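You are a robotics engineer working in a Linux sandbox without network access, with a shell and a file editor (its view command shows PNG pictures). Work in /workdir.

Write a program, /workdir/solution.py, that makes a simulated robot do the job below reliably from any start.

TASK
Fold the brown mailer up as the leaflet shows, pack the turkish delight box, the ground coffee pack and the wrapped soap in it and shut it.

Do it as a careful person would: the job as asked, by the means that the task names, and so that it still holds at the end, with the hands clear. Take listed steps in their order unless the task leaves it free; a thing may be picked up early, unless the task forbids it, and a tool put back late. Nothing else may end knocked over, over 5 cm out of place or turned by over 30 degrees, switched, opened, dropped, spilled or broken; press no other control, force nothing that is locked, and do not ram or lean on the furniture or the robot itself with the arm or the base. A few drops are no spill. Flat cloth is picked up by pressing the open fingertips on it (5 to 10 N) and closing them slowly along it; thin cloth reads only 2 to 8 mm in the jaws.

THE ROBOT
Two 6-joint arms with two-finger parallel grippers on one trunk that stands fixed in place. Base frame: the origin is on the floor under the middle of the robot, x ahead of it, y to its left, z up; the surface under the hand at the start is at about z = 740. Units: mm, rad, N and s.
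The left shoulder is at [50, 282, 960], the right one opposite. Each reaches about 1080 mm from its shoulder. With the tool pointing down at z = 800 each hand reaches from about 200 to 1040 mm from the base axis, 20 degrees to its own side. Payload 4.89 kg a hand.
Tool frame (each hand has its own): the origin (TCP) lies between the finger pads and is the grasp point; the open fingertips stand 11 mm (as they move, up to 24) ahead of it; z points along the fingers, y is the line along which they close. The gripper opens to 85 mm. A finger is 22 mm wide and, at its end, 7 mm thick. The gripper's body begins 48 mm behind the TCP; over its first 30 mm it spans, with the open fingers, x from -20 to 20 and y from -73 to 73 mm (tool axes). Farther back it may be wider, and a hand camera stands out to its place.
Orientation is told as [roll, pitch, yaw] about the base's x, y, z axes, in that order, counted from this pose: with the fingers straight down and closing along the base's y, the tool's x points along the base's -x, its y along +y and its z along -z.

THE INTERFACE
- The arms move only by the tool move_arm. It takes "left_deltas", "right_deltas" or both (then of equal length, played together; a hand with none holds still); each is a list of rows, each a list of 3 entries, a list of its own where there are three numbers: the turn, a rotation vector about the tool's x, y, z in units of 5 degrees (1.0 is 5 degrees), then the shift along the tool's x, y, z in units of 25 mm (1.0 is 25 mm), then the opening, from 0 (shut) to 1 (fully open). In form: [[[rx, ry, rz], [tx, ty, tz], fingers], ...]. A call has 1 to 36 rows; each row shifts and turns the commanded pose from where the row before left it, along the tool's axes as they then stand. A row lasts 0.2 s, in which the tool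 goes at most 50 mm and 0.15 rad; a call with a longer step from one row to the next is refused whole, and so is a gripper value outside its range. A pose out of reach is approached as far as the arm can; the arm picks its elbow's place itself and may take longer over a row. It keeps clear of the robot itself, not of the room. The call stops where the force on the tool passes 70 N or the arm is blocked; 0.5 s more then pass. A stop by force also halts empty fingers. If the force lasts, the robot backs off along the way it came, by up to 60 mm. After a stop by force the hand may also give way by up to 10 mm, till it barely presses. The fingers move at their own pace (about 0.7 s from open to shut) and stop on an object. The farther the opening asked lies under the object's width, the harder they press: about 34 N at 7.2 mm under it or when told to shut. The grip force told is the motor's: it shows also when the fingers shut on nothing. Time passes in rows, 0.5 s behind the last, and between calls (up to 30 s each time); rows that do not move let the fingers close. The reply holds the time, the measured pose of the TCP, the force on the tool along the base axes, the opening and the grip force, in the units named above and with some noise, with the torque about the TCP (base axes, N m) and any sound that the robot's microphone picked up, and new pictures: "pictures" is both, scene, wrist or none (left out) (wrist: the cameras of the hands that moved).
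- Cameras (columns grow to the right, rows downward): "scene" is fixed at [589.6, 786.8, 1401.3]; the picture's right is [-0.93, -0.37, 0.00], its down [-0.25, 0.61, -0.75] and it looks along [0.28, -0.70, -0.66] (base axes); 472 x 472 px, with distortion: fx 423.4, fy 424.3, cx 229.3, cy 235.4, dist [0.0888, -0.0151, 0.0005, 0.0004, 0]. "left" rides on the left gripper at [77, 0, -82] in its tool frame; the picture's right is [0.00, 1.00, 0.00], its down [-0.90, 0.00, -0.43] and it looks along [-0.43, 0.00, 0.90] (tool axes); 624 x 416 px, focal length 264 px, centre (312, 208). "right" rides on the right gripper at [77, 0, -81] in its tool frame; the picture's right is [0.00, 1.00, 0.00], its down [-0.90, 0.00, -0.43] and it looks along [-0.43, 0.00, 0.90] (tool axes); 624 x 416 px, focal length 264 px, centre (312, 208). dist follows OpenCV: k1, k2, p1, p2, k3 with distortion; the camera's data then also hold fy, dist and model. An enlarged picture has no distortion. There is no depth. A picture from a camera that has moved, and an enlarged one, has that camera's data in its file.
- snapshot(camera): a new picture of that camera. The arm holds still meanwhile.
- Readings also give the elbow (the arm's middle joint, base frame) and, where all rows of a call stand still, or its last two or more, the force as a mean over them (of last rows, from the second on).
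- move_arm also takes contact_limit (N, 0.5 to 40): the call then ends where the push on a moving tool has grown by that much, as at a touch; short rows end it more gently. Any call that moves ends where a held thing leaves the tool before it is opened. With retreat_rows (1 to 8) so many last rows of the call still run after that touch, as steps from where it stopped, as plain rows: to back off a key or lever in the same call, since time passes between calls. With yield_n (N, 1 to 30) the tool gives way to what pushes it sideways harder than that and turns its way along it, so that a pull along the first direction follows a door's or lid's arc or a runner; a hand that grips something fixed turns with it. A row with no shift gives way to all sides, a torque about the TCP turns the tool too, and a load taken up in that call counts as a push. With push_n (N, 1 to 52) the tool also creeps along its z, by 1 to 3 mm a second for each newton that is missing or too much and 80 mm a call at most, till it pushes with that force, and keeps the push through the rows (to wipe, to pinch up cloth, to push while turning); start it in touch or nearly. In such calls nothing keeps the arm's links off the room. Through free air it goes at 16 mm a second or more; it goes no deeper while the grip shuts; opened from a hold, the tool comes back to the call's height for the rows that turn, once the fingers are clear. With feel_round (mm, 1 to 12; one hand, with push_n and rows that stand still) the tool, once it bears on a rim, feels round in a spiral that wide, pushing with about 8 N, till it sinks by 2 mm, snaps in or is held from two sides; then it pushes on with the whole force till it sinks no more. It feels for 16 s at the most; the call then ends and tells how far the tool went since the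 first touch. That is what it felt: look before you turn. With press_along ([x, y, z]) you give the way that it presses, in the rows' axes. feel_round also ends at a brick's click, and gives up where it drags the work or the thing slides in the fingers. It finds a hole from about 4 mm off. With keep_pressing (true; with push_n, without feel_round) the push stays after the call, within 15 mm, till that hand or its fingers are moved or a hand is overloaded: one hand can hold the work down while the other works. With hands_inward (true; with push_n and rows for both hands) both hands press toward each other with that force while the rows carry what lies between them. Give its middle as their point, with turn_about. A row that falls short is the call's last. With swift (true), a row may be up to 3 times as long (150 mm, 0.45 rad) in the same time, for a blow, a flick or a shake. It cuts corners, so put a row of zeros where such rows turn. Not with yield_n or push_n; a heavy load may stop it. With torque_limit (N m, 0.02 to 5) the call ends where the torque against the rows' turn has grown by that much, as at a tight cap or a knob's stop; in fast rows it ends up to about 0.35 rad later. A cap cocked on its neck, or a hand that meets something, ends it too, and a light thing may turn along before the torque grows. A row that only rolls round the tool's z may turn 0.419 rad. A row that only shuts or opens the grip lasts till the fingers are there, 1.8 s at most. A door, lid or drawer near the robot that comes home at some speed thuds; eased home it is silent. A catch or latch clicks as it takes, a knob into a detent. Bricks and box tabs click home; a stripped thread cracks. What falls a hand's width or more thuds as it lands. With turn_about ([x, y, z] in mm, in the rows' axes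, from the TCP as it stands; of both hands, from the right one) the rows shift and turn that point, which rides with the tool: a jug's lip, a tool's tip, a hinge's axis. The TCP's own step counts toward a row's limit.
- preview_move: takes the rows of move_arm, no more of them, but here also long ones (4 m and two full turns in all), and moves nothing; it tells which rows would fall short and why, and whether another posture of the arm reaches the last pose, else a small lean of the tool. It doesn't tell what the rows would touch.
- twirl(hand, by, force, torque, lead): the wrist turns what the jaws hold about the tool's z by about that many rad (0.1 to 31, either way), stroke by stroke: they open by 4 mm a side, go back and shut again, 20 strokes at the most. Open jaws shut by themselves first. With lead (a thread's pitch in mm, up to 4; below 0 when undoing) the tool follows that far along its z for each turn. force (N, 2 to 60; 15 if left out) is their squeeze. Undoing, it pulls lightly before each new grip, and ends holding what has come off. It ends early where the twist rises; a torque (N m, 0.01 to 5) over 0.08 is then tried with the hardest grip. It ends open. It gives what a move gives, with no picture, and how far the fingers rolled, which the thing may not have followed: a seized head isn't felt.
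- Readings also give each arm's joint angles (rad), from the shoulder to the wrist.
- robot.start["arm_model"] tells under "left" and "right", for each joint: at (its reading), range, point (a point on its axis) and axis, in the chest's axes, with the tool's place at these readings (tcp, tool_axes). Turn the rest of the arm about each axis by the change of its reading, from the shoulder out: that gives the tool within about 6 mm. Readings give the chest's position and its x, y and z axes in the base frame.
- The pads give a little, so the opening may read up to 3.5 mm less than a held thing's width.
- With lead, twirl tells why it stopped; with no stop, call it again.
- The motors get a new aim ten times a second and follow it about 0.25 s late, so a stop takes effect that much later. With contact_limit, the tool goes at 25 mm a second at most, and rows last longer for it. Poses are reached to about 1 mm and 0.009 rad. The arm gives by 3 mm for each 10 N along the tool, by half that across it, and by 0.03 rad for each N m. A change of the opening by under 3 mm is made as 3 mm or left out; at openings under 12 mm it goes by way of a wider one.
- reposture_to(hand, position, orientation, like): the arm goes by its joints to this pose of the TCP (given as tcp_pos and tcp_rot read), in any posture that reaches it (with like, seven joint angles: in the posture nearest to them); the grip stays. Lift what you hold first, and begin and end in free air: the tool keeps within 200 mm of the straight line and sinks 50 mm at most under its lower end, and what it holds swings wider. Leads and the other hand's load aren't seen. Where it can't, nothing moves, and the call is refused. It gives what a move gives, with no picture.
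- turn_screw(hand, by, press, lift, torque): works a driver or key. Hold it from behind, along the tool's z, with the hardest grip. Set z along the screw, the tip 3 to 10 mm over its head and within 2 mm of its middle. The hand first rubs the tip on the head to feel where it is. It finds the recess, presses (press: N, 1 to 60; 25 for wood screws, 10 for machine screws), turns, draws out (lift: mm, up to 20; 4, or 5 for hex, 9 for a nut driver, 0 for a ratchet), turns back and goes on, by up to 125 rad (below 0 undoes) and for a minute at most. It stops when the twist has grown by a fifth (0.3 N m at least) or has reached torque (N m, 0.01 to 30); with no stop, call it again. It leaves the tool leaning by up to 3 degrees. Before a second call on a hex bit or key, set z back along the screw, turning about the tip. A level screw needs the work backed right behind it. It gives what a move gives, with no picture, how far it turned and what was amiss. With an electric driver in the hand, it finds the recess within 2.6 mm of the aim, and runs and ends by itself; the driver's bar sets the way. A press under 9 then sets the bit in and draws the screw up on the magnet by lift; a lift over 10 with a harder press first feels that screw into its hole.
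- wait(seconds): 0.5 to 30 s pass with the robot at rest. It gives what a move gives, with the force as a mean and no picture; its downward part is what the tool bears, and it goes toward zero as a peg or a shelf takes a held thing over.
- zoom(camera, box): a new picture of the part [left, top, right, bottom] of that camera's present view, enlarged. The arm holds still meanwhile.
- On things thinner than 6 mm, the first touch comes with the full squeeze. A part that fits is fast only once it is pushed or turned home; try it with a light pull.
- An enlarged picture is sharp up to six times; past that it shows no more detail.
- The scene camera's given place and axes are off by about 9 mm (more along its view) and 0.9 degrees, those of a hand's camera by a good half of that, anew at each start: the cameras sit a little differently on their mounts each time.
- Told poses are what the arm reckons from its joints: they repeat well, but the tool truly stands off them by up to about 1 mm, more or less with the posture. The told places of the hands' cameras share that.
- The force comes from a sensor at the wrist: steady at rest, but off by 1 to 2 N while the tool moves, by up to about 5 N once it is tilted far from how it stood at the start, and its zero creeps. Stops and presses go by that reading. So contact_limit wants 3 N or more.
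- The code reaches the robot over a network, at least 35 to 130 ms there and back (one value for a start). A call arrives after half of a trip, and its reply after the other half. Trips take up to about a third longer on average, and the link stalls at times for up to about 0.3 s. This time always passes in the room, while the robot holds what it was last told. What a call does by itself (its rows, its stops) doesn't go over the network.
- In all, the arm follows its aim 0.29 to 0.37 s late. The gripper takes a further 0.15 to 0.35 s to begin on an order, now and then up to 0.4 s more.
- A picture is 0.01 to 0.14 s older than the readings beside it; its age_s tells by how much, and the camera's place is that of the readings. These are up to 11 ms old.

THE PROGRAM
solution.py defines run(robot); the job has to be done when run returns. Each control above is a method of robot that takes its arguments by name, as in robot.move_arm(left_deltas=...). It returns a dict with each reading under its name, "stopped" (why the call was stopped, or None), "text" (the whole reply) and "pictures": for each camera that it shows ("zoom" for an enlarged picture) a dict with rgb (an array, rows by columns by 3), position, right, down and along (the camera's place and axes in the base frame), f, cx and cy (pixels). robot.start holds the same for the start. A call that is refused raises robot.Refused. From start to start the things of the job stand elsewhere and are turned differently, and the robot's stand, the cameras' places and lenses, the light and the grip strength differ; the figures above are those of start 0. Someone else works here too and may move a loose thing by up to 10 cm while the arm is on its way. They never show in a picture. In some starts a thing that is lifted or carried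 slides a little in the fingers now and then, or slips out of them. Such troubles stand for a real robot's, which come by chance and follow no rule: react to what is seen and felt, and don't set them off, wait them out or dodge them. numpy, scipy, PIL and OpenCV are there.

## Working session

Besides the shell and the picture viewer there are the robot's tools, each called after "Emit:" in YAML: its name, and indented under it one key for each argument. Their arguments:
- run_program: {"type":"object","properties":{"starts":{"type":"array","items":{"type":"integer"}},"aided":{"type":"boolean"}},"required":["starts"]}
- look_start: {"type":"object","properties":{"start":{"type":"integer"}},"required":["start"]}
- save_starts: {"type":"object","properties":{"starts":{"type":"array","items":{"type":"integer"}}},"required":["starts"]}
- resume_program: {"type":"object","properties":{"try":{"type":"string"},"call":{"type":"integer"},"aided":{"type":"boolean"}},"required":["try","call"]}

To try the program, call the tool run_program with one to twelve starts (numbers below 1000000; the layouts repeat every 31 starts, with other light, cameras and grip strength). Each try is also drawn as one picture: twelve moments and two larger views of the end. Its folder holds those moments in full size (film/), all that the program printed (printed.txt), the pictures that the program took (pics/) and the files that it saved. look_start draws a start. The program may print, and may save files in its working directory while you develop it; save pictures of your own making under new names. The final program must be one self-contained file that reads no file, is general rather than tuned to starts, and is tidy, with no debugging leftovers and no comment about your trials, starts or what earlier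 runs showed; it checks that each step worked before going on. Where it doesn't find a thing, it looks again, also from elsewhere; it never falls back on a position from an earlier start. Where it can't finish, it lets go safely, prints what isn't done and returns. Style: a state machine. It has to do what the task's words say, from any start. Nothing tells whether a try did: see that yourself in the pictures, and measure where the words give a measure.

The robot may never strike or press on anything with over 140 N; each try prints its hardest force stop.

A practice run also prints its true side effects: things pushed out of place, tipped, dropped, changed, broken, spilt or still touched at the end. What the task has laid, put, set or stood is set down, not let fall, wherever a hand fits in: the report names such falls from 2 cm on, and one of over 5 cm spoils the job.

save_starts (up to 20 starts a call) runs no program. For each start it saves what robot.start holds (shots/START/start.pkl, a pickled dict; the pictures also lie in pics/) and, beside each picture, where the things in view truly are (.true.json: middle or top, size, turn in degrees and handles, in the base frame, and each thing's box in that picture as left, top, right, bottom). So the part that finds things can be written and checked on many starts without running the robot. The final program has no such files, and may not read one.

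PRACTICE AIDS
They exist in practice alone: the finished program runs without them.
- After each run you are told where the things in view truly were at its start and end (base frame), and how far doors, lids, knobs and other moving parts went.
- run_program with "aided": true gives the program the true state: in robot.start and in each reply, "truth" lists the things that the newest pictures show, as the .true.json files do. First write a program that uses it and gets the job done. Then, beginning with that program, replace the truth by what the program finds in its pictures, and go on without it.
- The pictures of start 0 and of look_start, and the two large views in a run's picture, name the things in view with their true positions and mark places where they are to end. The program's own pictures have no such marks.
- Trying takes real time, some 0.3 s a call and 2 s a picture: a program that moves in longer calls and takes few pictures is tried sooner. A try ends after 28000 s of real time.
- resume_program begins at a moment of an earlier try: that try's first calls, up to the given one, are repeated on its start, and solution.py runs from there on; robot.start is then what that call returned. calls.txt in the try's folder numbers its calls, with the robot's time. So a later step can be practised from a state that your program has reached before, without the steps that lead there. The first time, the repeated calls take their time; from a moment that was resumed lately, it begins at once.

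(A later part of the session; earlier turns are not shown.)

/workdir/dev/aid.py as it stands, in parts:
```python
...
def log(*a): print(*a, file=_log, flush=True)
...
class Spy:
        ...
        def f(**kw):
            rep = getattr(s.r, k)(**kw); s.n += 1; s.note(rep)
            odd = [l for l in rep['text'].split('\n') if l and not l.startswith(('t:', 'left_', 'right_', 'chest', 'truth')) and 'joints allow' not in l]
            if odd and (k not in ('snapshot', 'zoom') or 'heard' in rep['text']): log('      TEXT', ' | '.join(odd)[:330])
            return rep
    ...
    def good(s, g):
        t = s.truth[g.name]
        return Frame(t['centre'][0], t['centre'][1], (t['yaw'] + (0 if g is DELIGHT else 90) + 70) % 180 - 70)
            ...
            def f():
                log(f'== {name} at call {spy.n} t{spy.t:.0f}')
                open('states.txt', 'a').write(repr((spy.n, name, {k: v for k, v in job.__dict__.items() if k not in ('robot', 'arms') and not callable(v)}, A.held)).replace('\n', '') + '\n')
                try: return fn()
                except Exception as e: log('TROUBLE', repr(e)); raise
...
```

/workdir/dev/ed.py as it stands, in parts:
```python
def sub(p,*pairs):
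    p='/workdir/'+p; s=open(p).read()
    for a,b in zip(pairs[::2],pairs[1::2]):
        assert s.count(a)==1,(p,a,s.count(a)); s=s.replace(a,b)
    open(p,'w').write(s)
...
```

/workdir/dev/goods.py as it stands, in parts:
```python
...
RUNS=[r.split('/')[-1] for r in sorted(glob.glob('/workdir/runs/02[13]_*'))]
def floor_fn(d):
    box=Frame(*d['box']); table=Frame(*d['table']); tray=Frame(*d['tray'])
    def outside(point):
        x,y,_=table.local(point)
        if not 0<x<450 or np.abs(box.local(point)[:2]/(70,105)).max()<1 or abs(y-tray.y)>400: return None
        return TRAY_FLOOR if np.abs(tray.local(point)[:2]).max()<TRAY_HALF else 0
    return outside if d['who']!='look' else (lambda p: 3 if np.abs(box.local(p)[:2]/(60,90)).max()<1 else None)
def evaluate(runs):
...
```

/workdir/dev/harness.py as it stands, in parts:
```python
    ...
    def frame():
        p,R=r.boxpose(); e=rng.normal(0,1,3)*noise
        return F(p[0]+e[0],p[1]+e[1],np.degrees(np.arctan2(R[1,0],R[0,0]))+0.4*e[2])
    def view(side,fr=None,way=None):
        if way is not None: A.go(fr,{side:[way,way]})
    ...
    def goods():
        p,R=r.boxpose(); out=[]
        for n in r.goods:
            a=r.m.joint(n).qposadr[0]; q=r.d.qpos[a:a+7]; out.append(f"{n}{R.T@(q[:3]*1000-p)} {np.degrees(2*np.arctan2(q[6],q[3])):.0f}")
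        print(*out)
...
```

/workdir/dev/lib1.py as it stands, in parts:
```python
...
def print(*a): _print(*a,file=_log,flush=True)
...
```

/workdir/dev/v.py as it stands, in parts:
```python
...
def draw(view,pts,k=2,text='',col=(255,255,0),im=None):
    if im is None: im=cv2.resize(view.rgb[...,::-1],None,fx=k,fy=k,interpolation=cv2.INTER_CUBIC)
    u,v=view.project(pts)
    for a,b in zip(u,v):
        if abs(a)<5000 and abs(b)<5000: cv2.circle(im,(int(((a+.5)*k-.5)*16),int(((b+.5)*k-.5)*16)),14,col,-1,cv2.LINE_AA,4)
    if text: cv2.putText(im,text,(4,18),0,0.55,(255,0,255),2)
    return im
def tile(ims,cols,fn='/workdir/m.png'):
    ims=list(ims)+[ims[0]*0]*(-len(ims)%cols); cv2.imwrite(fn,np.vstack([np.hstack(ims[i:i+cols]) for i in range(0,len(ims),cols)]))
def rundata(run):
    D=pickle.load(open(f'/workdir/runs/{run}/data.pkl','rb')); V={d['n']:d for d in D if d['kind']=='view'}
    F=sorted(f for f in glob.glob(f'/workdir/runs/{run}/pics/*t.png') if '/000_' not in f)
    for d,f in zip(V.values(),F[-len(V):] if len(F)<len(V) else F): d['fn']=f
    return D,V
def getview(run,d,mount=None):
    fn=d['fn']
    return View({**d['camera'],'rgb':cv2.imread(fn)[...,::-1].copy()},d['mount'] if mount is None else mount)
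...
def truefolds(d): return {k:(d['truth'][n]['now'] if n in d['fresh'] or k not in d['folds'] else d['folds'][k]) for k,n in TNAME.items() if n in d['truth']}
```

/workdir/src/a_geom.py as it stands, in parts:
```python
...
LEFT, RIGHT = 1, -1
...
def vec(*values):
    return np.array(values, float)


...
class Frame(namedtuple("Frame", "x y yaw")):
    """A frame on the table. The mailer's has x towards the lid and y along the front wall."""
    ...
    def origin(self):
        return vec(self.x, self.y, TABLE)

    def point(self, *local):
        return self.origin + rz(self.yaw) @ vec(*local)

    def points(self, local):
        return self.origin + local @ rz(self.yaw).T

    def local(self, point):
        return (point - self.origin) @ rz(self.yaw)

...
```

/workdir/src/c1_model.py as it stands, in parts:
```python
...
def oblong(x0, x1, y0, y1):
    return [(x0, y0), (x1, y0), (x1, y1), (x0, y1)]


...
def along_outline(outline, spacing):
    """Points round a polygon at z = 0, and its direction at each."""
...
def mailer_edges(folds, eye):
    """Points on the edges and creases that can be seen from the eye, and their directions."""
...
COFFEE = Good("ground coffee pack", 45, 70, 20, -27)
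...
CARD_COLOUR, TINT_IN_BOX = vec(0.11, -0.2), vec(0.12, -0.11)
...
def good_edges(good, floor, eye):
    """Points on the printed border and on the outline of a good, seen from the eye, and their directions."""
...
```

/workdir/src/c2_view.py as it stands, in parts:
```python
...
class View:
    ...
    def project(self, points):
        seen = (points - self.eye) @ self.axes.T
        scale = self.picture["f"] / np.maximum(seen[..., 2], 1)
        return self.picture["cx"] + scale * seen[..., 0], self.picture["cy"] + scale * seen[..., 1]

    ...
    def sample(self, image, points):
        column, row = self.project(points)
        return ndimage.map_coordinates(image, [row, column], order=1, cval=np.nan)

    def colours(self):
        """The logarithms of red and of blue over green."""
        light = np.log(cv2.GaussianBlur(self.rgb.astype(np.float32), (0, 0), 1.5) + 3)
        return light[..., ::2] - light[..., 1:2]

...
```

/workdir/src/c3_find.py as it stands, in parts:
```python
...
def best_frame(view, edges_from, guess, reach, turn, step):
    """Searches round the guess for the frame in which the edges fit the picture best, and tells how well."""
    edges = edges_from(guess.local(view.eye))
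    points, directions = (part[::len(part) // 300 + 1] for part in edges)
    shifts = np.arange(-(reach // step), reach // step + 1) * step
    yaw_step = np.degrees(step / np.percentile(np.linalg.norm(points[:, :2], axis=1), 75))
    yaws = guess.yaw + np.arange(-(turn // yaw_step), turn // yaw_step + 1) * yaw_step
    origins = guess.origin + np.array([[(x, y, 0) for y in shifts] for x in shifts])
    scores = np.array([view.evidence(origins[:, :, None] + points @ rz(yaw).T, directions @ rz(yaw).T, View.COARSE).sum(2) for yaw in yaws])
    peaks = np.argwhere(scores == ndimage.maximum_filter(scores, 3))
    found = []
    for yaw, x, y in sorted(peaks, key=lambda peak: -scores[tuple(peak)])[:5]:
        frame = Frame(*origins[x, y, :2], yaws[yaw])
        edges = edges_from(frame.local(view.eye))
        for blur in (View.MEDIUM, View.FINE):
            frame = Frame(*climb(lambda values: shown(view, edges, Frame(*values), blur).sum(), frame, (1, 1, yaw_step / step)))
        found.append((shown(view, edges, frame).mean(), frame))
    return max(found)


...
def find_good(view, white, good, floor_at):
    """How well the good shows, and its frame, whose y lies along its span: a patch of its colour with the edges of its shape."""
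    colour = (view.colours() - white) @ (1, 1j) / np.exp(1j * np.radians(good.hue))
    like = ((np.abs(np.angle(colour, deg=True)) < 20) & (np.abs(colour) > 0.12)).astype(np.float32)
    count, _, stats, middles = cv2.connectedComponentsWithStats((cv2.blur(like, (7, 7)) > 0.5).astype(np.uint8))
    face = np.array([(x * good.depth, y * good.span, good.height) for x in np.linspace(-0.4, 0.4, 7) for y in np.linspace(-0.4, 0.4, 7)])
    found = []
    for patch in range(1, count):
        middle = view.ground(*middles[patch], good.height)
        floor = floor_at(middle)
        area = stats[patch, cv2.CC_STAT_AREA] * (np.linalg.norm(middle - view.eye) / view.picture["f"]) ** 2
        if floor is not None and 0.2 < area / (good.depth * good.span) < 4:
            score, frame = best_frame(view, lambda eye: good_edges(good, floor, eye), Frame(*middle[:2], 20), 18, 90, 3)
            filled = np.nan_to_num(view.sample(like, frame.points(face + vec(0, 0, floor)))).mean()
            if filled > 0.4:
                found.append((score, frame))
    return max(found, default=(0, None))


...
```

```bash
cd /workdir; cat dev/aid.py; cat dev/res.sh dev/lg.sh dev/locks.sh dev/f.sh; cat dev/v.py; cat dev/goods.py; ls runs dev
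```

```text
# ================================================================ DEVELOPMENT AID
import sys, pickle, time, traceback
np.set_printoptions(precision=1, suppress=True, linewidth=200)
_log = open('log.txt', 'w')
def log(*a): print(*a, file=_log, flush=True)
SHORT = lambda k: {'lid': 'LID'}.get(k, ''.join(w[0] for w in k.split()).upper())
TNAME = {'front': 'front wall', 'back': 'back wall', 'lid': 'lid', 'tuck': 'tuck flap', **{(a, s): f'{HAND[s]} {b}' for s in HAND for a, b in
         {'front ear': 'front ear', 'back ear': 'back ear', 'outer': 'outer wall', 'top': 'wall top', 'inner': 'inner wall', 'wing': 'lid wing'}.items()}}
class Spy:
    """wraps the robot: counts calls, keeps the truth"""
    def __init__(s, r, base=0):
        s.r = r; s.start = r.start; s.Refused = r.Refused; s.n = base; s.truth = {}; s.fresh = {}; s.note(r.start); s.aided = 'truth' in r.start; s.t = 0
    def note(s, rep):
        s.t = rep.get('t', 0)
        if rep.get('truth'):
            s.fresh = {t['name'].replace('brown mailer ', ''): t for t in rep['truth']}; s.truth.update(s.fresh)
    def __getattr__(s, k):
        def f(**kw):
            rep = getattr(s.r, k)(**kw); s.n += 1; s.note(rep)
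            odd = [l for l in rep['text'].split('\n') if l and not l.startswith(('t:', 'left_', 'right_', 'chest', 'truth')) and 'joints allow' not in l]
            if odd and (k not in ('snapshot', 'zoom') or 'heard' in rep['text']): log('      TEXT', ' | '.join(odd)[:330])
            return rep
        return f
    def frame(s):
        T = s.truth; t = T['brown mailer']; th = t['yaw'] + 90; F = s.fresh
        if 'left outer wall' in F and 'right outer wall' in F:
            d = vec(*T['left outer wall']['pivot']) - vec(*T['right outer wall']['pivot']); th = np.degrees(np.arctan2(-d[0], d[1]))
        return Frame(t['centre'][0], t['centre'][1], (th + 90) % 180 - 90)
    def good(s, g):
        t = s.truth[g.name]
        return Frame(t['centre'][0], t['centre'][1], (t['yaw'] + (0 if g is DELIGHT else 90) + 70) % 180 - 70)
    def peek(s):
        s.snapshot(camera='scene'); f = s.frame()
        return f"({f.x:.0f},{f.y:.0f},{f.yaw:.1f}) t{s.truth['brown mailer']['tilt']} " + ' '.join(f"{SHORT(k)}={t['now']:.0f}" for k, t in sorted(s.fresh.items()) if abs(t.get('now', 0)) > 2.5)
def fs(f): return f"({f.x:.1f},{f.y:.1f},{f.yaw:.1f})" if f is not None else 'None'
def instrument(robot, peek=True, override=True, base=0):
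    G = globals(); spy = Spy(robot, base); job = Job(spy); A = job.arms; go = A.go; data = []
    peek = peek and spy.aided; override = override and spy.aided
    def keep(**k):
        data.append(k); pickle.dump(data, open('data.pkl', 'wb'))
    def caller():
        fr = sys._getframe(2)
        while fr.f_code.co_name in ('go', 'go2', 'view', 'view2', 'settle', '<genexpr>'): fr = fr.f_back
        return fr.f_code.co_name
    def go2(frame, paths, *a, **k):
        try: return go(frame, paths, *a, **k)
        finally:
            box = job.box or ROOM; R = rz(-box.yaw); who = caller()
            log(f"#{spy.n} t{A.reply['t']:.0f} {who}", *[f"{HAND[h][0]}:{box.local(A.measured(h).tip)} e{R @ (A.measured(h).tip - A.aim[h].tip)} F{R @ A.force(h)} w{A.width(h)}" for h in paths])
            if peek and who not in ('look', 'survey', 'park'):
                log('      ', spy.peek())
                if who in ('pick', 'lay'): log('      ', *[f"{g.name.split()[1]}{spy.frame().local(vec(*spy.truth[g.name]['centre']))} y{spy.good(g).yaw - spy.frame().yaw:.0f} t{spy.truth[g.name]['tilt']}" + ('' if g.name in spy.fresh else '?') for g in GOODS if g.name in spy.truth])
    A.go = go2
    view = job.view
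    def view2(side, *a, **k):
        v = view(side, *a, **k); v.n = spy.n; v.side = side; seen = dict(spy.fresh)
        if spy.aided: spy.snapshot(camera='scene'); spy.fresh = {**spy.fresh, **seen}
        keep(kind='view', n=v.n, side=side, who=caller(), mount=job.mounts[side], truth=dict(spy.truth), fresh=list(spy.fresh), frame=tuple(spy.frame()) if spy.aided else None,
             hands={h: tuple(A.measured(h)) for h in HAND}, widths={h: A.width(h) for h in HAND}, box=job.box and tuple(job.box), folds=dict(job.folds), white=job.white,
             table=job.table and tuple(job.table), tray=job.tray and tuple(job.tray), packed=len(job.packed), camera={k: x for k, x in v.picture.items() if k != 'rgb'})
        return v
    job.view = view2
    fm, fg, cal, ft, fy = (G[k] for k in ('find_mailer', 'find_good', 'calibrate', 'find_table', 'find_tray'))
    def find_mailer(v, guess, folds, doubts, reach, turn):
        t0 = time.process_time(); s = fm(v, guess, folds, doubts, reach, turn); unsure = [k for o in doubts for k in o[0]]
        keep(kind='mailer', n=v.n, guess=tuple(guess), folds=dict(folds), doubts=doubts, reach=reach, turn=turn, got=(tuple(s.frame), s.folds, s.score))
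        msg = f"  SEE #{v.n} {HAND[v.side]} {fs(s.frame)} score {s.score:.3f} {time.process_time() - t0:.1f}s"
        if not spy.aided: log(msg, *[f"{SHORT(TNAME[k])}={s.folds[k]:.0f}" for k in unsure]); return s
        f = spy.frame(); an = {k: spy.truth[TNAME[k]]['now'] for k in unsure}
        bad = not s.frame.near(f, 4 if job.table else 25, 2) or s.score <= Job.SEEN or any(abs(s.folds[k] - an[k]) > 6 for k in an)
        log(msg, 'err', vec(*s.frame) - f, *[f"{SHORT(TNAME[k])}={s.folds[k]:.0f}/{an[k]:.0f}" for k in an], 'WRONG' * bool(bad))
        if bad and override and f.near(guess, reach + 8, turn + 5): return Sighting(f, {**folds, **an}, 1)
        return s
    def find_good(v, white, good, floor_at):
        score, fr = fg(v, white, good, floor_at); keep(kind='good', n=v.n, good=good.name, got=(score, fr and tuple(fr)))
        if not spy.aided: log(f"  GOOD #{v.n} {good.name} {fs(fr)} score {score:.3f}"); return score, fr
        f = spy.good(good)
        if floor_at(f.origin) is None: log(f"  GOOD #{v.n} {good.name} not here; got {fs(fr)} {score:.3f}", 'WRONG' * bool(score > Job.SEEN)); return (0, None) if override else (score, fr)
        err = None if fr is None else vec(fr.x - f.x, fr.y - f.y, (fr.yaw - f.yaw + 90) % 180 - 90)
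        bad = err is None or score <= Job.SEEN or np.abs(err).max() > 4
        log(f"  GOOD #{v.n} {good.name} {fs(fr)} score {score:.3f} err", err, 'WRONG' * bool(bad))
        return (1, f) if bad and override else (score, fr)
    def calibrate(*a):
        t0 = time.process_time(); out = cal(*a); log('  CAL', out[0], fs(out[1]), f'{out[2]:.3f} {time.process_time() - t0:.1f}s', 'err', vec(*out[1]) - spy.frame() if spy.aided else ''); return out
    def find_table(*a):
        out = ft(*a); log('  TABLE', fs(out)); return out
    def find_tray(*a):
        out = fy(*a); t = spy.truth.get('cream goods tray'); log('  TRAY', fs(out), t and (t['centre'], t['yaw']))
        if override and (out is None or np.linalg.norm(out.origin[:2] - t['centre'][:2]) > 15): log('  WRONG'); return Frame(*t['centre'][:2], (t['yaw'] + 45) % 90 - 45)
        return out
    G.update(find_mailer=find_mailer, find_good=find_good, calibrate=calibrate, find_table=find_table, find_tray=find_tray)
    for st in list(State)[:-1]:
        def wrap(name, fn):
            def f():
                log(f'== {name} at call {spy.n} t{spy.t:.0f}')
                open('states.txt', 'a').write(repr((spy.n, name, {k: v for k, v in job.__dict__.items() if k not in ('robot', 'arms') and not callable(v)}, A.held)).replace('\n', '') + '\n')
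                try: return fn()
                except Exception as e: log('TROUBLE', repr(e)); raise
            return f
        setattr(job, st.name.lower(), wrap(st.name.lower(), getattr(job, st.name.lower())))
    return job, spy
def resumed(robot, line, **k):
    n, name, D, held = eval(line, {**globals(), 'array': np.array, 'np': np})
    job, spy = instrument(robot, base=n, **k); job.__dict__.update(D); job.arms.held = held
    if spy.aided: log(spy.peek())
    return job, spy, State[name.upper()]
#!/bin/bash
# usage: res.sh RUN CALL [python lines run instead of job.run(state)]
cd /workdir; python3 - "$@" <<'P'
import sys
run,call=sys.argv[1:3]; body=sys.argv[3] if len(sys.argv)>3 else 'job.run(state)'
line=[l for l in open(f'runs/{run}/states.txt') if l.startswith(f'({call},')][0].strip()
import re,pickle
exec(open('dev/v.py').read())
w=[d['white'] for d in pickle.load(open(f'runs/{run}/data.pkl','rb')) if d['kind']=='view'][-1]
line=re.sub(r"'white': array\(.*?\)",f"'white': array({w.tolist()})",line)
open('/tmp/r_res.py','w').write(f"def run(robot):\n    job, spy, state = resumed(robot, {line!r})\n    job.TRIES = 2\n"+''.join('    '+l+'\n' for l in body.split('\n'))+"    if spy.aided: log(spy.peek())\n")
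P
dev/mk.sh /tmp/r_res.py
#!/bin/bash
# usage: lg.sh RUN FROM_REGEX TO_REGEX [sed-expression]
awk "!p&&/$2/{p=1;print;next} p{print} p&&/$3/{exit}" /workdir/runs/$1/log.txt | sed "s/  */ /g; s/\[ /[/g; s/\. / /g; s/ t0 / /; s/; the commanded pose is now the measured one//; $4" | awk '/^[#=]/{printf "\n%s",$0;next}{printf " |%s",$0}' | cut -c1-${W:-250}; echo
#!/bin/bash
for r in "$@"; do echo "=== $r"; awk '/^#[0-9]+ t[0-9]+ (lock_side|seat_side|right_back|catch)/{p=1} /^(==|#[0-9]+ t[0-9]+ (look|park|let_go|curl|pinch|back_off))/{p=0} p' /workdir/runs/$r/log.txt | sed 's/  */ /g; s/\[ /[/g; s/; the commanded.*//; s/stopped in row/row/; s/the force on the tool changed by as much as was asked/CONTACT/; s/(\(right\|left\) hand)//' | awk '/^#/{printf "\n%s",$0;next}{printf " |%s",$0}' | sed 's/ e\[[^]]*\]//; s/ ([0-9,.-]*) t/ t/; s/ [LR][BF]E=[0-9]*//g; s/ FW=90//; s/ t0//; s/ .LW=[0-9]*//g; s/ t[0-9]* / /;s/_side//' | cut -c1-170; echo; done
#!/bin/bash
cd /workdir/dev; OMP_NUM_THREADS=1 python3 s.py "$@" 2>&1 | sed 's/[lr].pad[ab]\/\(FW\|.LW\):3[0-9]//g; s/  */ /g; s/ tilt0//' | grep -v '| *$' | cut -c1-260
import sys,pickle,json,glob,time,numpy as np,cv2
np.set_printoptions(precision=1,suppress=True,linewidth=200)
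for p in ['/workdir/src/a_geom.py','/workdir/src/b_arms.py']+sorted(glob.glob('/workdir/src/c*.py')): exec(compile(open(p).read(),p,'exec'),globals())
def truth(S):
    T={}
    for cam in ('scene','left','right'):
        for t in json.load(open(f'/workdir/shots/{S}/pics/000_{cam}.true.json'))['things']: T[t['name'].replace('brown mailer ','')]=t
    return T
def true_frame(T):
    t=T['brown mailer']; th=t['yaw']+90
    P=[(vec(*T[k]['centre'][:2]),vec(*l)) for k,l in (('left inner wall',(0,198.75)),('right inner wall',(0,-198.75)),('left outer wall',(0,129.8)),('right outer wall',(0,-129.8)),('left wall top',(0,164.7)),('right wall top',(0,-164.7)),('front wall',(-93,0)),('back wall',(93,0)),('lid',(184,0))) if k in T and abs(T[k]['now'])<1]
    if len(P)>3:
        a=np.array([p[0] for p in P]); b=np.array([p[1] for p in P]); A=a-a.mean(0); B=b-b.mean(0)
        th=np.degrees(np.arctan2((B[:,0]*A[:,1]-B[:,1]*A[:,0]).sum(),(A*B).sum())); c=a.mean(0)-rz(th)[:2,:2]@b.mean(0); return Frame(c[0],c[1],th)
    return Frame(*t['centre'][:2],th)
def start(S): return pickle.load(open(f'/workdir/shots/{S}/start.pkl','rb'))
def loadpic(fn):
    d=json.load(open(fn[:-4]+'.json')); d=d.get('camera',d) if isinstance(d.get('camera'),dict) else d; d['rgb']=cv2.imread(fn)[...,::-1].copy(); return d
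def draw(view,pts,k=2,text='',col=(255,255,0),im=None):
    if im is None: im=cv2.resize(view.rgb[...,::-1],None,fx=k,fy=k,interpolation=cv2.INTER_CUBIC)
    u,v=view.project(pts)
    for a,b in zip(u,v):
        if abs(a)<5000 and abs(b)<5000: cv2.circle(im,(int(((a+.5)*k-.5)*16),int(((b+.5)*k-.5)*16)),14,col,-1,cv2.LINE_AA,4)
    if text: cv2.putText(im,text,(4,18),0,0.55,(255,0,255),2)
    return im
def tile(ims,cols,fn='/workdir/m.png'):
    ims=list(ims)+[ims[0]*0]*(-len(ims)%cols); cv2.imwrite(fn,np.vstack([np.hstack(ims[i:i+cols]) for i in range(0,len(ims),cols)]))
def rundata(run):
    D=pickle.load(open(f'/workdir/runs/{run}/data.pkl','rb')); V={d['n']:d for d in D if d['kind']=='view'}
    F=sorted(f for f in glob.glob(f'/workdir/runs/{run}/pics/*t.png') if '/000_' not in f)
    for d,f in zip(V.values(),F[-len(V):] if len(F)<len(V) else F): d['fn']=f
    return D,V
def getview(run,d,mount=None):
    fn=d['fn']
    return View({**d['camera'],'rgb':cv2.imread(fn)[...,::-1].copy()},d['mount'] if mount is None else mount)
def mounts(V): return {s:[d['mount'] for d in V.values() if d['side']==s][-1] for s in HAND}
TNAME = {'front': 'front wall', 'back': 'back wall', 'lid': 'lid', 'tuck': 'tuck flap', **{(a, s): f'{HAND[s]} {b}' for s in HAND for a, b in
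         {'front ear': 'front ear', 'back ear': 'back ear', 'outer': 'outer wall', 'top': 'wall top', 'inner': 'inner wall', 'wing': 'lid wing'}.items()}}
def truefolds(d): return {k:(d['truth'][n]['now'] if n in d['fresh'] or k not in d['folds'] else d['folds'][k]) for k,n in TNAME.items() if n in d['truth']}
exec(open('/workdir/dev/v.py').read())
def good_cases(runs):
    for run in runs:
        D,V=rundata(run)
        for e in D:
            if e['kind']=='good':
                d=V[e['n']]; g=[g for g in GOODS if g.name==e['good']][0]; t=d['truth'].get(g.name)
                if t and g.name in d['fresh']: yield run,d,g,Frame(*t['centre'][:2],t['yaw']+(0 if g is DELIGHT else 90)),t['centre'][2]-TABLE-g.height/2
RUNS=[r.split('/')[-1] for r in sorted(glob.glob('/workdir/runs/02[13]_*'))]
def floor_fn(d):
    box=Frame(*d['box']); table=Frame(*d['table']); tray=Frame(*d['tray'])
    def outside(point):
        x,y,_=table.local(point)
        if not 0<x<450 or np.abs(box.local(point)[:2]/(70,105)).max()<1 or abs(y-tray.y)>400: return None
        return TRAY_FLOOR if np.abs(tray.local(point)[:2]).max()<TRAY_HALF else 0
    return outside if d['who']!='look' else (lambda p: 3 if np.abs(box.local(p)[:2]/(60,90)).max()<1 else None)
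def evaluate(runs):
    R={}
    for run in runs:
        D,V=rundata(run)
        for n in sorted({e['n'] for e in D if e['kind']=='good'}):
            d=V[n]; v=getview(run,d); fl=floor_fn(d); kind='box' if d['who']=='look' else 'near' if v.eye[2]<TABLE+260 else 'far'
            target=[e['good'] for e in D if e['kind']=='good' and e['n']==n][0]
            for g in GOODS:
                t=d['truth'][g.name]; fr=Frame(*t['centre'][:2],t['yaw']+(0 if g is DELIGHT else 90)); there=fl(fr.origin) is not None
                if there and kind=='near' and g.name!=target: continue
                sc,got=find_good(v,d['white']+TINT_IN_BOX*(kind=='box'),g,fl)
                if not there: R.setdefault((g.name[-6:],kind,'absent'),[]).append((sc,0,0)); continue
                e=(99,99) if got is None else (np.hypot(got.x-fr.x,got.y-fr.y),abs((got.yaw-fr.yaw+90)%180-90))
                if e[0]>4.5 or e[1]>3: print('  bad',run,n,g.name,kind,f'{sc:.3f}',vec(*e))
                R.setdefault((g.name[-6:],kind,'there'),[]).append((sc,*e))
    for k in sorted(R): a=np.array(R[k]); print(k,len(a),'score min %.3f max %.3f'%(a[:,0].min(),a[:,0].max()),'err mean',a[:,1:].mean(0),'max',a[:,1:].max(0))
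dev:
aid.py
d_job_old.py
ed.py
f.sh
goods.py
harness.py
lg.sh
lib0.py
lib1.py
locks.sh
mk.sh
mont.py
r15.py
r16.py
r17.py
r18.py
r19.py
r20.py
r_all.py
rep.py
res.sh
s.py
s1.py
t0.py
t1.py
t2.py
top.py
v.py

runs:
003_start0
004_start0
005_start0
006_start0
007_start0
008_start0
009_start0
010_start0
011_start0
012_start0
013_start0
014_start0
015_start0
016_start0
017_start0
017_start2
018_start2
019_start2
020_start2
021_start1
021_start10
021_start15
021_start2
021_start20
021_start3
021_start4
021_start6
022_start4
023_start1
023_start10
023_start15
023_start2
023_start4
023_start5
023_start6
023_start7
023_start8
023_start9
```

```bash
cd /workdir; grep -h -E "SEE .*[FB]E=" runs/023_*/log.txt | cut -c1-170; dev/locks.sh 023_start7 | head -60
```

```text
  SEE #137 left (639.7,265.4,-0.3) score 0.118 0.8s err [-0.3  0.4 -0.3] BW=80/81 LFE=91/85 LBE=97/83 WRONG
  SEE #169 right (639.3,264.8,0.9) score 0.132 0.9s err [-1.7 -1.2  0.9] BW=76/78 RFE=77/83 RBE=78/156 WRONG
  SEE #137 left (690.4,234.7,-1.3) score 0.139 1.0s err [-1.6 -0.3 -0.3] BW=81/82 LFE=75/86 LBE=91/83 WRONG
  SEE #169 right (690.0,233.8,-1.0) score 0.138 1.0s err [-1.  -1.2  0. ] BW=77/78 RFE=80/85 RBE=77/154 WRONG
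  SEE #137 left (639.3,235.5,-1.2) score 0.133 1.1s err [-1.7  0.5 -1.2] BW=80/82 LFE=82/83 LBE=97/84 WRONG
  SEE #169 right (638.6,234.4,-1.0) score 0.141 0.8s err [-1.4  0.4 -0. ] BW=79/81 RFE=82/88 RBE=79/156 WRONG
  SEE #137 left (737.3,317.6,-0.6) score 0.139 0.8s err [-2.7 -0.4 -0.6] BW=80/82 LFE=92/85 LBE=93/83 WRONG
  SEE #169 right (737.2,317.4,0.3) score 0.141 0.8s err [-0.8 -0.6  0.3] BW=79/81 RFE=83/87 RBE=79/156 WRONG
  SEE #137 left (648.5,250.1,-2.9) score 0.124 2.0s err [0.5 0.1 0.1] BW=80/82 LFE=81/84 LBE=97/83 WRONG
  SEE #169 right (649.3,249.9,-2.8) score 0.112 1.1s err [ 0.3 -0.1  0.2] BW=79/80 RFE=88/84 RBE=79/158 WRONG
  SEE #151 left (638.6,234.7,-1.1) score 0.132 1.1s err [-1.4  0.7 -1.1] BW=80/81 LFE=81/85 LBE=97/81 WRONG
  SEE #183 right (637.7,234.4,-0.7) score 0.119 0.7s err [-1.3  1.4  0.3] BW=79/81 RFE=81/86 RBE=92/158 WRONG
  SEE #144 left (639.9,234.5,-1.4) score 0.140 1.1s err [-2.1  1.5 -0.4] BW=81/82 LFE=83/86 LBE=95/83 WRONG
  SEE #176 right (639.3,234.8,-1.1) score 0.130 0.7s err [-1.7  1.8 -0.1] BW=81/82 RFE=95/87 RBE=79/157 WRONG
  SEE #137 left (641.3,235.2,-0.8) score 0.141 0.9s err [ 0.3  0.2 -0.8] BW=79/82 LFE=81/83 LBE=93/83 WRONG
  SEE #169 right (641.9,234.9,0.0) score 0.132 0.9s err [-0.1 -0.1  0. ] BW=79/81 RFE=0/85 RBE=80/158 WRONG
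  SEE #143 left (643.2,233.3,-2.7) score 0.119 0.7s err [-1.8  0.3 -0.7] BW=80/82 LFE=83/86 LBE=92/82 WRONG
  SEE #175 right (642.2,232.3,-2.6) score 0.128 1.0s err [-0.8 -0.7  0.4] BW=76/79 RFE=-0/86 RBE=78/156 WRONG
  SEE #142 left (687.5,238.0,-1.4) score 0.139 1.0s err [-2.5  1.  -0.4] BW=80/81 LFE=85/89 LBE=93/81 WRONG
  SEE #174 right (686.6,237.3,-0.4) score 0.134 0.9s err [-2.4  0.3  0.6] BW=79/81 RFE=-2/87 RBE=79/156 WRONG
=== 023_start7

#171 right_back_wall r:[78.1 -208.8 120.7] F[0.6 0.4 -1.3] w0.0 | BW=92
#181 lock r:[0.4 -85.6 25.8] F[0.5 -3.5 0.9] w32.5 | BW=87 RIW=55 ROW=90 RWT=99
#183 lock r:[-0.3 -89.1 26.5] F[-1.2 3.2 1.1] w24.3 | BW=87 RIW=63 ROW=90 RWT=98
#185 lock r:[-0.1 -93. 27.5] F[-2. 6. 2.5] w18.4 | BW=87 RIW=85 ROW=89 RWT=82
#187 seat r:[36.4 -93.7 35.8] F[-4.7 4.6 -0.1] w15.6 | BW=86 RIW=97 ROW=89 RWT=75
#189 seat r:[36.8 -94. 36. ] F[-4. 2.8 1. ] w13.7 | BW=86 RIW=102 ROW=90 RWT=72
#191 seat r:[-21.7 -184.3 151.4] F[-0.8 0.5 -0.6] w30.4 | BW=85 RIW=55 ROW=50 RWT=56 |TROUBLE Trouble('the right inner wall does not lie against the outer one')
#215 right_back_wall r:[78. -210.1 121. ] F[-0. 1. -1.6] w0.0 | BW=92 RWT=56
#217 catch r:[0.2 -149.7 65.5] F[-0.1 -0. -0.9] w85.1 | BW=92 RIW=54 ROW=49 RWT=56
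#219 catch r:[0.8 -73.6 57.4] F[-0.1 -2.1 -2.1] w62.9 | t2 BW=90 FW=92 RIW=54 ROW=88 RWT=56
#221 lock r:[1.1 -86. 25.9] F[0.2 -2.7 0.1] w31.9 | BW=90 RIW=77 ROW=90 RWT=80
#223 lock r:[0.6 -90. 25.7] F[-0.3 0.3 -0.4] w20.7 | BW=90 RIW=85 ROW=90 RWT=81
#225 lock r:[0.8 -94.4 26.3] F[-0.9 3.1 -0.1] w12.7 | BW=90 RIW=105 ROW=90 RWT=70
#227 seat r:[38.8 -95.3 35.9] F[-1.4 0.2 -0.6] w14.8 | BW=90 RIW=105 ROW=90 RWT=70
#229 seat r:[38.6 -95.1 36.2] F[-1.3 -0.2 -0.3] w10.8 | BW=90 RIW=108 ROW=90 RWT=70 | TEXT row 16 : CONTACT
#231 seat r:[38.8 -94.9 24.2] F[-0.9 -0.2 1.1] w10.8 | BW=90 RIW=109 ROW=90 RWT=69
#233 seat r:[-20.9 -184.7 139.4] F[-0.8 0.3 -0.2] w30.4 | BW=90 RWT=70 |TROUBLE Trouble('the tabs on the right did not click home')
```

```bash
cd /workdir; cat > /tmp/e.py <<'E'
exec(open('/workdir/dev/v.py').read())
ims=[]
for run in ('023_start7','023_start8','023_start1','023_start2'):
    D,V=rundata(run)
    for e in D:
        if e['kind']=='mailer' and any(('front ear',RIGHT) in o[0] for o in e['doubts']):
            d=V[e['n']]; v=getview(run,d); f=Frame(*d['frame'])
            pts=f.points(mailer_edges(truefolds(d),f.local(v.eye))[0])
            ims.append(cv2.resize(draw(v,pts[:1],2,run),None,fx=.6,fy=.6))
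tile(ims,2)
E
python3 /tmp/e.py
```

```text
(no output)
```

View /workdir/m.png

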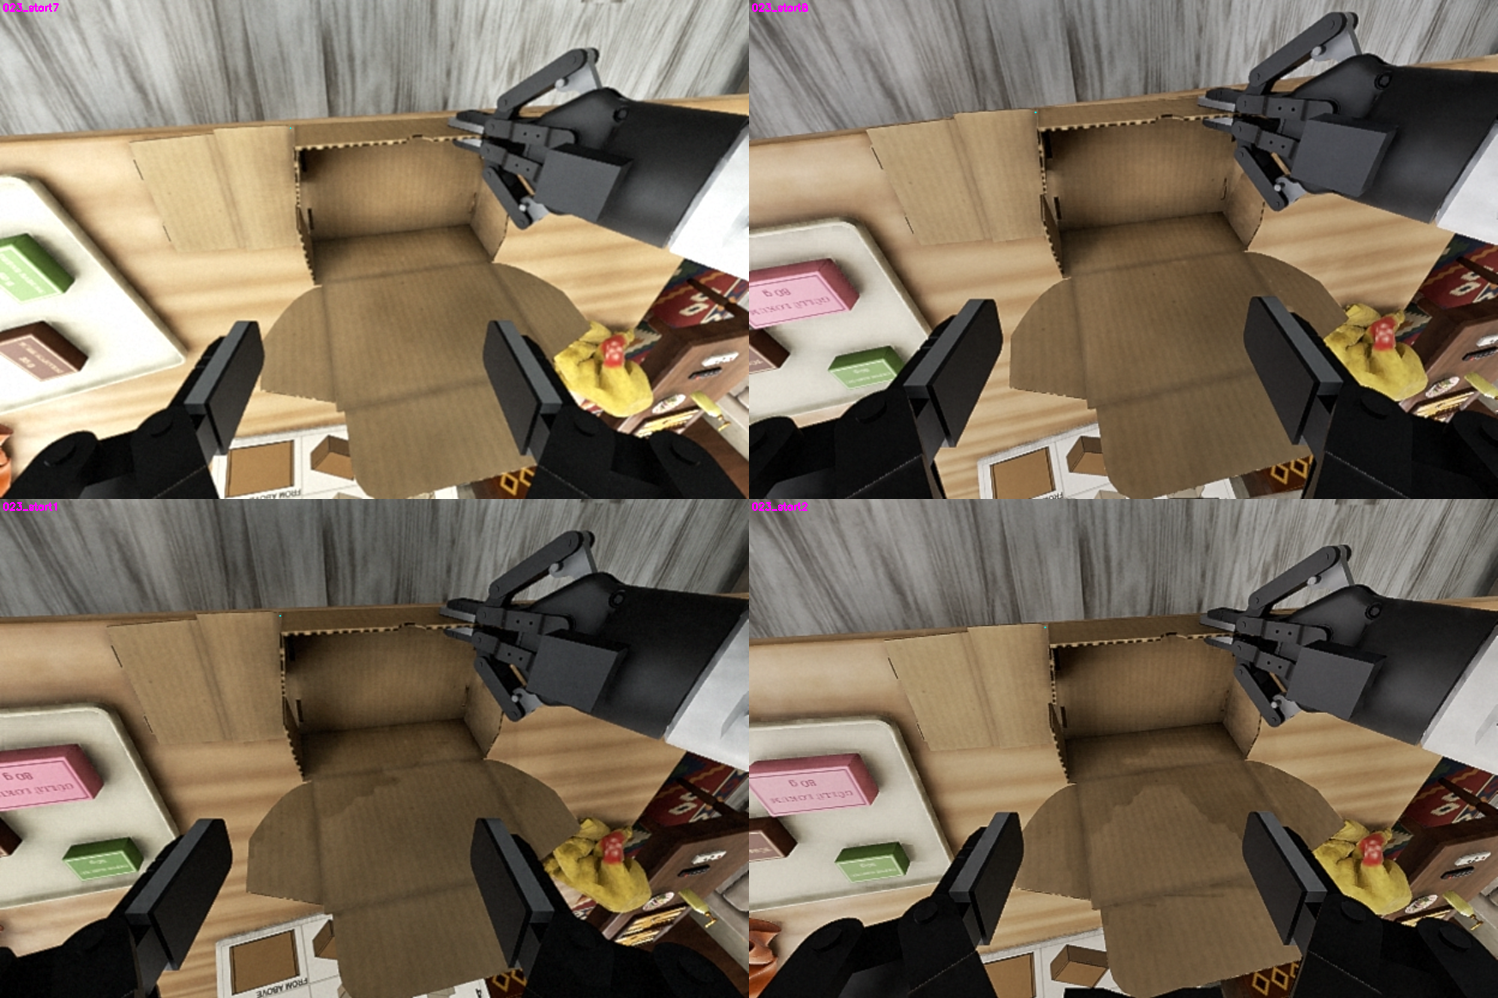

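```bash
cd /workdir; cat > /tmp/e.py <<'E'
exec(open('/workdir/dev/goods.py').read())
out=[]
for run in RUNS:
    D,V=rundata(run)
    for n in sorted({e['n'] for e in D if e['kind']=='good'}):
        d=V[n]
        if d['who']=='look': continue
        g=COFFEE; t=d['truth'][g.name]; fl=floor_fn(d)
        if fl(vec(*t['centre'])) is not None: continue
        v=getview(run,d); sc,got=find_good(v,d['white'],g,fl)
        if sc>0.09:
            pts=got.points(good_edges(g,fl(got.origin) or 0,got.local(v.eye))[0])
            u,w=v.project(got.point(0,0,20))
            im=draw(v,pts[::2],2,''); im=cv2.copyMakeBorder(im,150,150,150,150,0)[int(2*w):int(2*w)+300,int(2*u):int(2*u)+300].copy()
            cv2.putText(im,f'{run[-7:]} {n} {sc:.2f}',(4,18),0,0.55,(255,0,255),2); out.append((sc,im))
out.sort(key=lambda x:-x[0]); print([round(o[0],2) for o in out])
tile([o[1] for o in out[:10]],5)
E
python3 /tmp/e.py
```

```text
[np.float32(0.18), np.float32(0.16), np.float32(0.16), np.float32(0.15), np.float32(0.15), np.float32(0.15), np.float32(0.14), np.float32(0.13), np.float32(0.13), np.float32(0.12), np.float32(0.1)]
```

View /workdir/m.png

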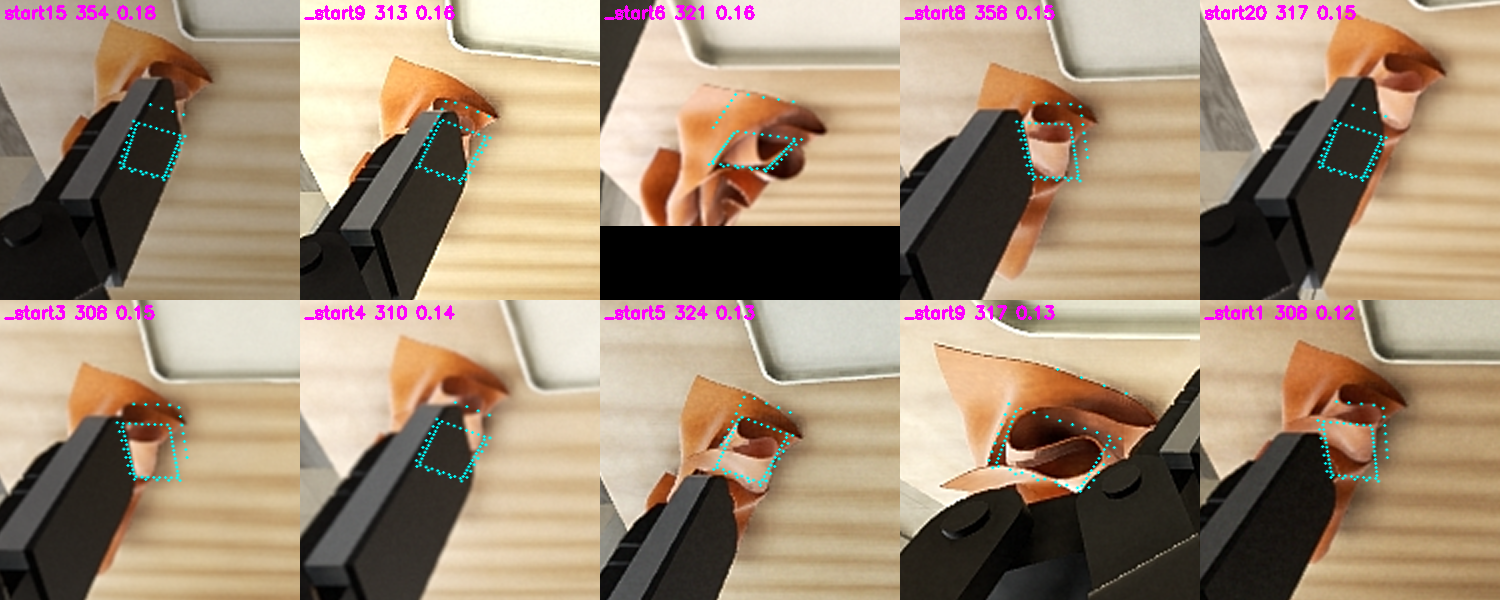

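```bash
cd /workdir; cat > /tmp/e.py <<'E'
exec(open('/workdir/dev/goods.py').read())
R={}
for run in RUNS:
    D,V=rundata(run)
    for n in sorted({e['n'] for e in D if e['kind']=='good'}):
        d=V[n]; kind='box' if d['who']=='look' else 'tab'
        v=getview(run,d); fl=floor_fn(d)
        for g in (COFFEE,):
            t=d['truth'][g.name]; there=fl(vec(*t['centre'])) is not None
            white=d['white']+TINT_IN_BOX*(kind=='box')
            sc,got=find_good(v,white,g,fl)
            if sc<0.06: continue
            ok=there and np.linalg.norm(got.origin[:2]-t['centre'][:2])<8
            colour=(v.colours()-white)@(1,1j)/np.exp(1j*np.radians(g.hue))
            like=((np.abs(np.angle(colour,deg=True))<20)&(np.abs(colour)>0.12)).astype(np.float32)
            floor=fl(got.origin) or 0
            face=np.array([(x*g.depth,y*g.span,g.height+floor) for x in np.linspace(-.4,.4,7) for y in np.linspace(-.4,.4,7)])
            ring=along_outline(oblong(-g.depth/2-16,g.depth/2+16,-g.span/2-16,g.span/2+16),5)[0]+vec(0,0,floor+10)
            L=np.log(v.rgb.mean(2)+3); lf=v.sample(L,got.points(face)); 
            R.setdefault((kind,bool(ok)),[]).append((sc,np.nan_to_num(v.sample(like,got.points(face))).mean(),np.nan_to_num(v.sample(like,got.points(ring))).mean(),np.nanmedian(v.sample(np.abs(colour),got.points(face))),np.nanmedian(lf)-np.percentile(L,80),np.nanstd(lf)))
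np.set_printoptions(precision=2)
for k,a in sorted(R.items()):
    a=np.array(a); print(k,len(a),'\n min',a.min(0),'\n max',a.max(0))
    if not k[1]: print(a)
E
python3 /tmp/e.py
```

```text
('box', True) 18 
 min [ 0.16  0.73  0.04  0.37 -1.58  0.3 ] 
 max [ 0.23  1.    0.21  0.48 -1.23  0.51]
('tab', False) 17 
 min [ 0.1   0.44  0.08  0.14 -2.94  0.04] 
 max [ 0.18  0.99  0.72  0.69 -0.31  0.79]
[[ 0.15  0.89  0.55  0.14 -1.65  0.04]
 [ 0.1   0.44  0.16  0.21 -2.94  0.64]
 [ 0.11  0.48  0.08  0.18 -1.77  0.78]
 [ 0.15  0.85  0.26  0.26 -0.5   0.4 ]
 [ 0.13  0.74  0.14  0.19 -2.33  0.46]
 [ 0.12  0.96  0.45  0.34 -0.41  0.45]
 [ 0.14  0.53  0.1   0.24 -1.6   0.68]
 [ 0.18  0.73  0.25  0.2  -1.63  0.09]
 [ 0.14  0.55  0.1   0.25 -1.8   0.79]
 [ 0.14  0.94  0.45  0.15 -1.57  0.41]
 [ 0.15  0.7   0.18  0.16 -1.94  0.33]
 [ 0.13  0.98  0.4   0.37 -0.31  0.52]
 [ 0.16  0.99  0.72  0.55 -0.61  0.62]
 [ 0.15  0.99  0.5   0.27 -0.44  0.39]
 [ 0.14  0.58  0.1   0.18 -1.74  0.67]
 [ 0.16  0.81  0.31  0.16 -1.6   0.49]
 [ 0.13  0.89  0.54  0.69 -1.49  0.75]]
('tab', True) 37 
 min [ 0.1   0.57  0.    0.22 -1.13  0.11] 
 max [ 0.28  1.    0.13  0.57 -0.59  0.32]
```

```bash
cd /workdir; cat dev/ed.py; cat > /tmp/p.py <<'E'
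exec(open('/workdir/dev/ed.py').read())
sub('src/c3_find.py','''    found = []
    for patch in range(1, count):''','''    around = along_outline(oblong(-good.depth / 2 - 16, good.depth / 2 + 16, -good.span / 2 - 16, good.span / 2 + 16), 5)[0] + vec(0, 0, 10)
    found = []
    for patch in range(1, count):''','''            filled = np.nan_to_num(view.sample(like, frame.points(face + vec(0, 0, floor)))).mean()
            if filled > 0.4:
                found.append((score, frame))
''','''            filled, spilt = (np.nan_to_num(view.sample(like, frame.points(spots + vec(0, 0, floor)))).mean() for spots in (face, around))
            found.append((score * (filled - spilt), frame))
''')
E
python3 /tmp/p.py; cat > /tmp/e.py <<'E'
exec(open('/workdir/dev/goods.py').read())
evaluate(RUNS)
E
python3 /tmp/e.py
```

```text
def sub(p,*pairs):
    p='/workdir/'+p; s=open(p).read()
    for a,b in zip(pairs[::2],pairs[1::2]):
        assert s.count(a)==1,(p,a,s.count(a)); s=s.replace(a,b)
    open(p,'w').write(s)
def between(p,a,b,new):
    p='/workdir/'+p; s=open(p).read(); i=s.index(a); j=s.index(b,i) if b else len(s); open(p,'w').write(s[:i]+new+s[j:])
('d soap', 'box', 'absent') 18 score min 0.000 max 0.000 err mean [0. 0.] max [0 0]
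('d soap', 'box', 'there') 9 score min 0.133 max 0.186 err mean [1.9 0.5] max [3.5 1.2]
('d soap', 'far', 'there') 33 score min 0.214 max 0.251 err mean [1.3 0.5] max [2.4 1.6]
('d soap', 'near', 'there') 11 score min 0.213 max 0.280 err mean [1.3 0.5] max [2.8 0.9]
('e pack', 'box', 'absent') 9 score min 0.000 max 0.000 err mean [0. 0.] max [0 0]
('e pack', 'box', 'there') 18 score min 0.123 max 0.207 err mean [1.3 0.5] max [3.3 1.1]
('e pack', 'far', 'absent') 11 score min -0.017 max 0.087 err mean [0. 0.] max [0. 0.]
('e pack', 'far', 'there') 22 score min 0.197 max 0.277 err mean [1.5 0.5] max [3.5 1.3]
('e pack', 'near', 'absent') 11 score min 0.000 max 0.045 err mean [0. 0.] max [0. 0.]
('e pack', 'near', 'there') 11 score min 0.166 max 0.256 err mean [1.4 0.4] max [2.8 0.6]
('ht box', 'box', 'there') 27 score min 0.150 max 0.194 err mean [1.6 0.4] max [3.7 1.3]
('ht box', 'far', 'absent') 22 score min 0.000 max 0.000 err mean [0. 0.] max [0 0]
('ht box', 'far', 'there') 11 score min 0.204 max 0.249 err mean [1.2 0.4] max [2.2 0.7]
('ht box', 'near', 'absent') 22 score min 0.000 max 0.000 err mean [0. 0.] max [0 0]
('ht box', 'near', 'there') 11 score min 0.170 max 0.223 err mean [1.5 0.4] max [4.3 0.6]
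```

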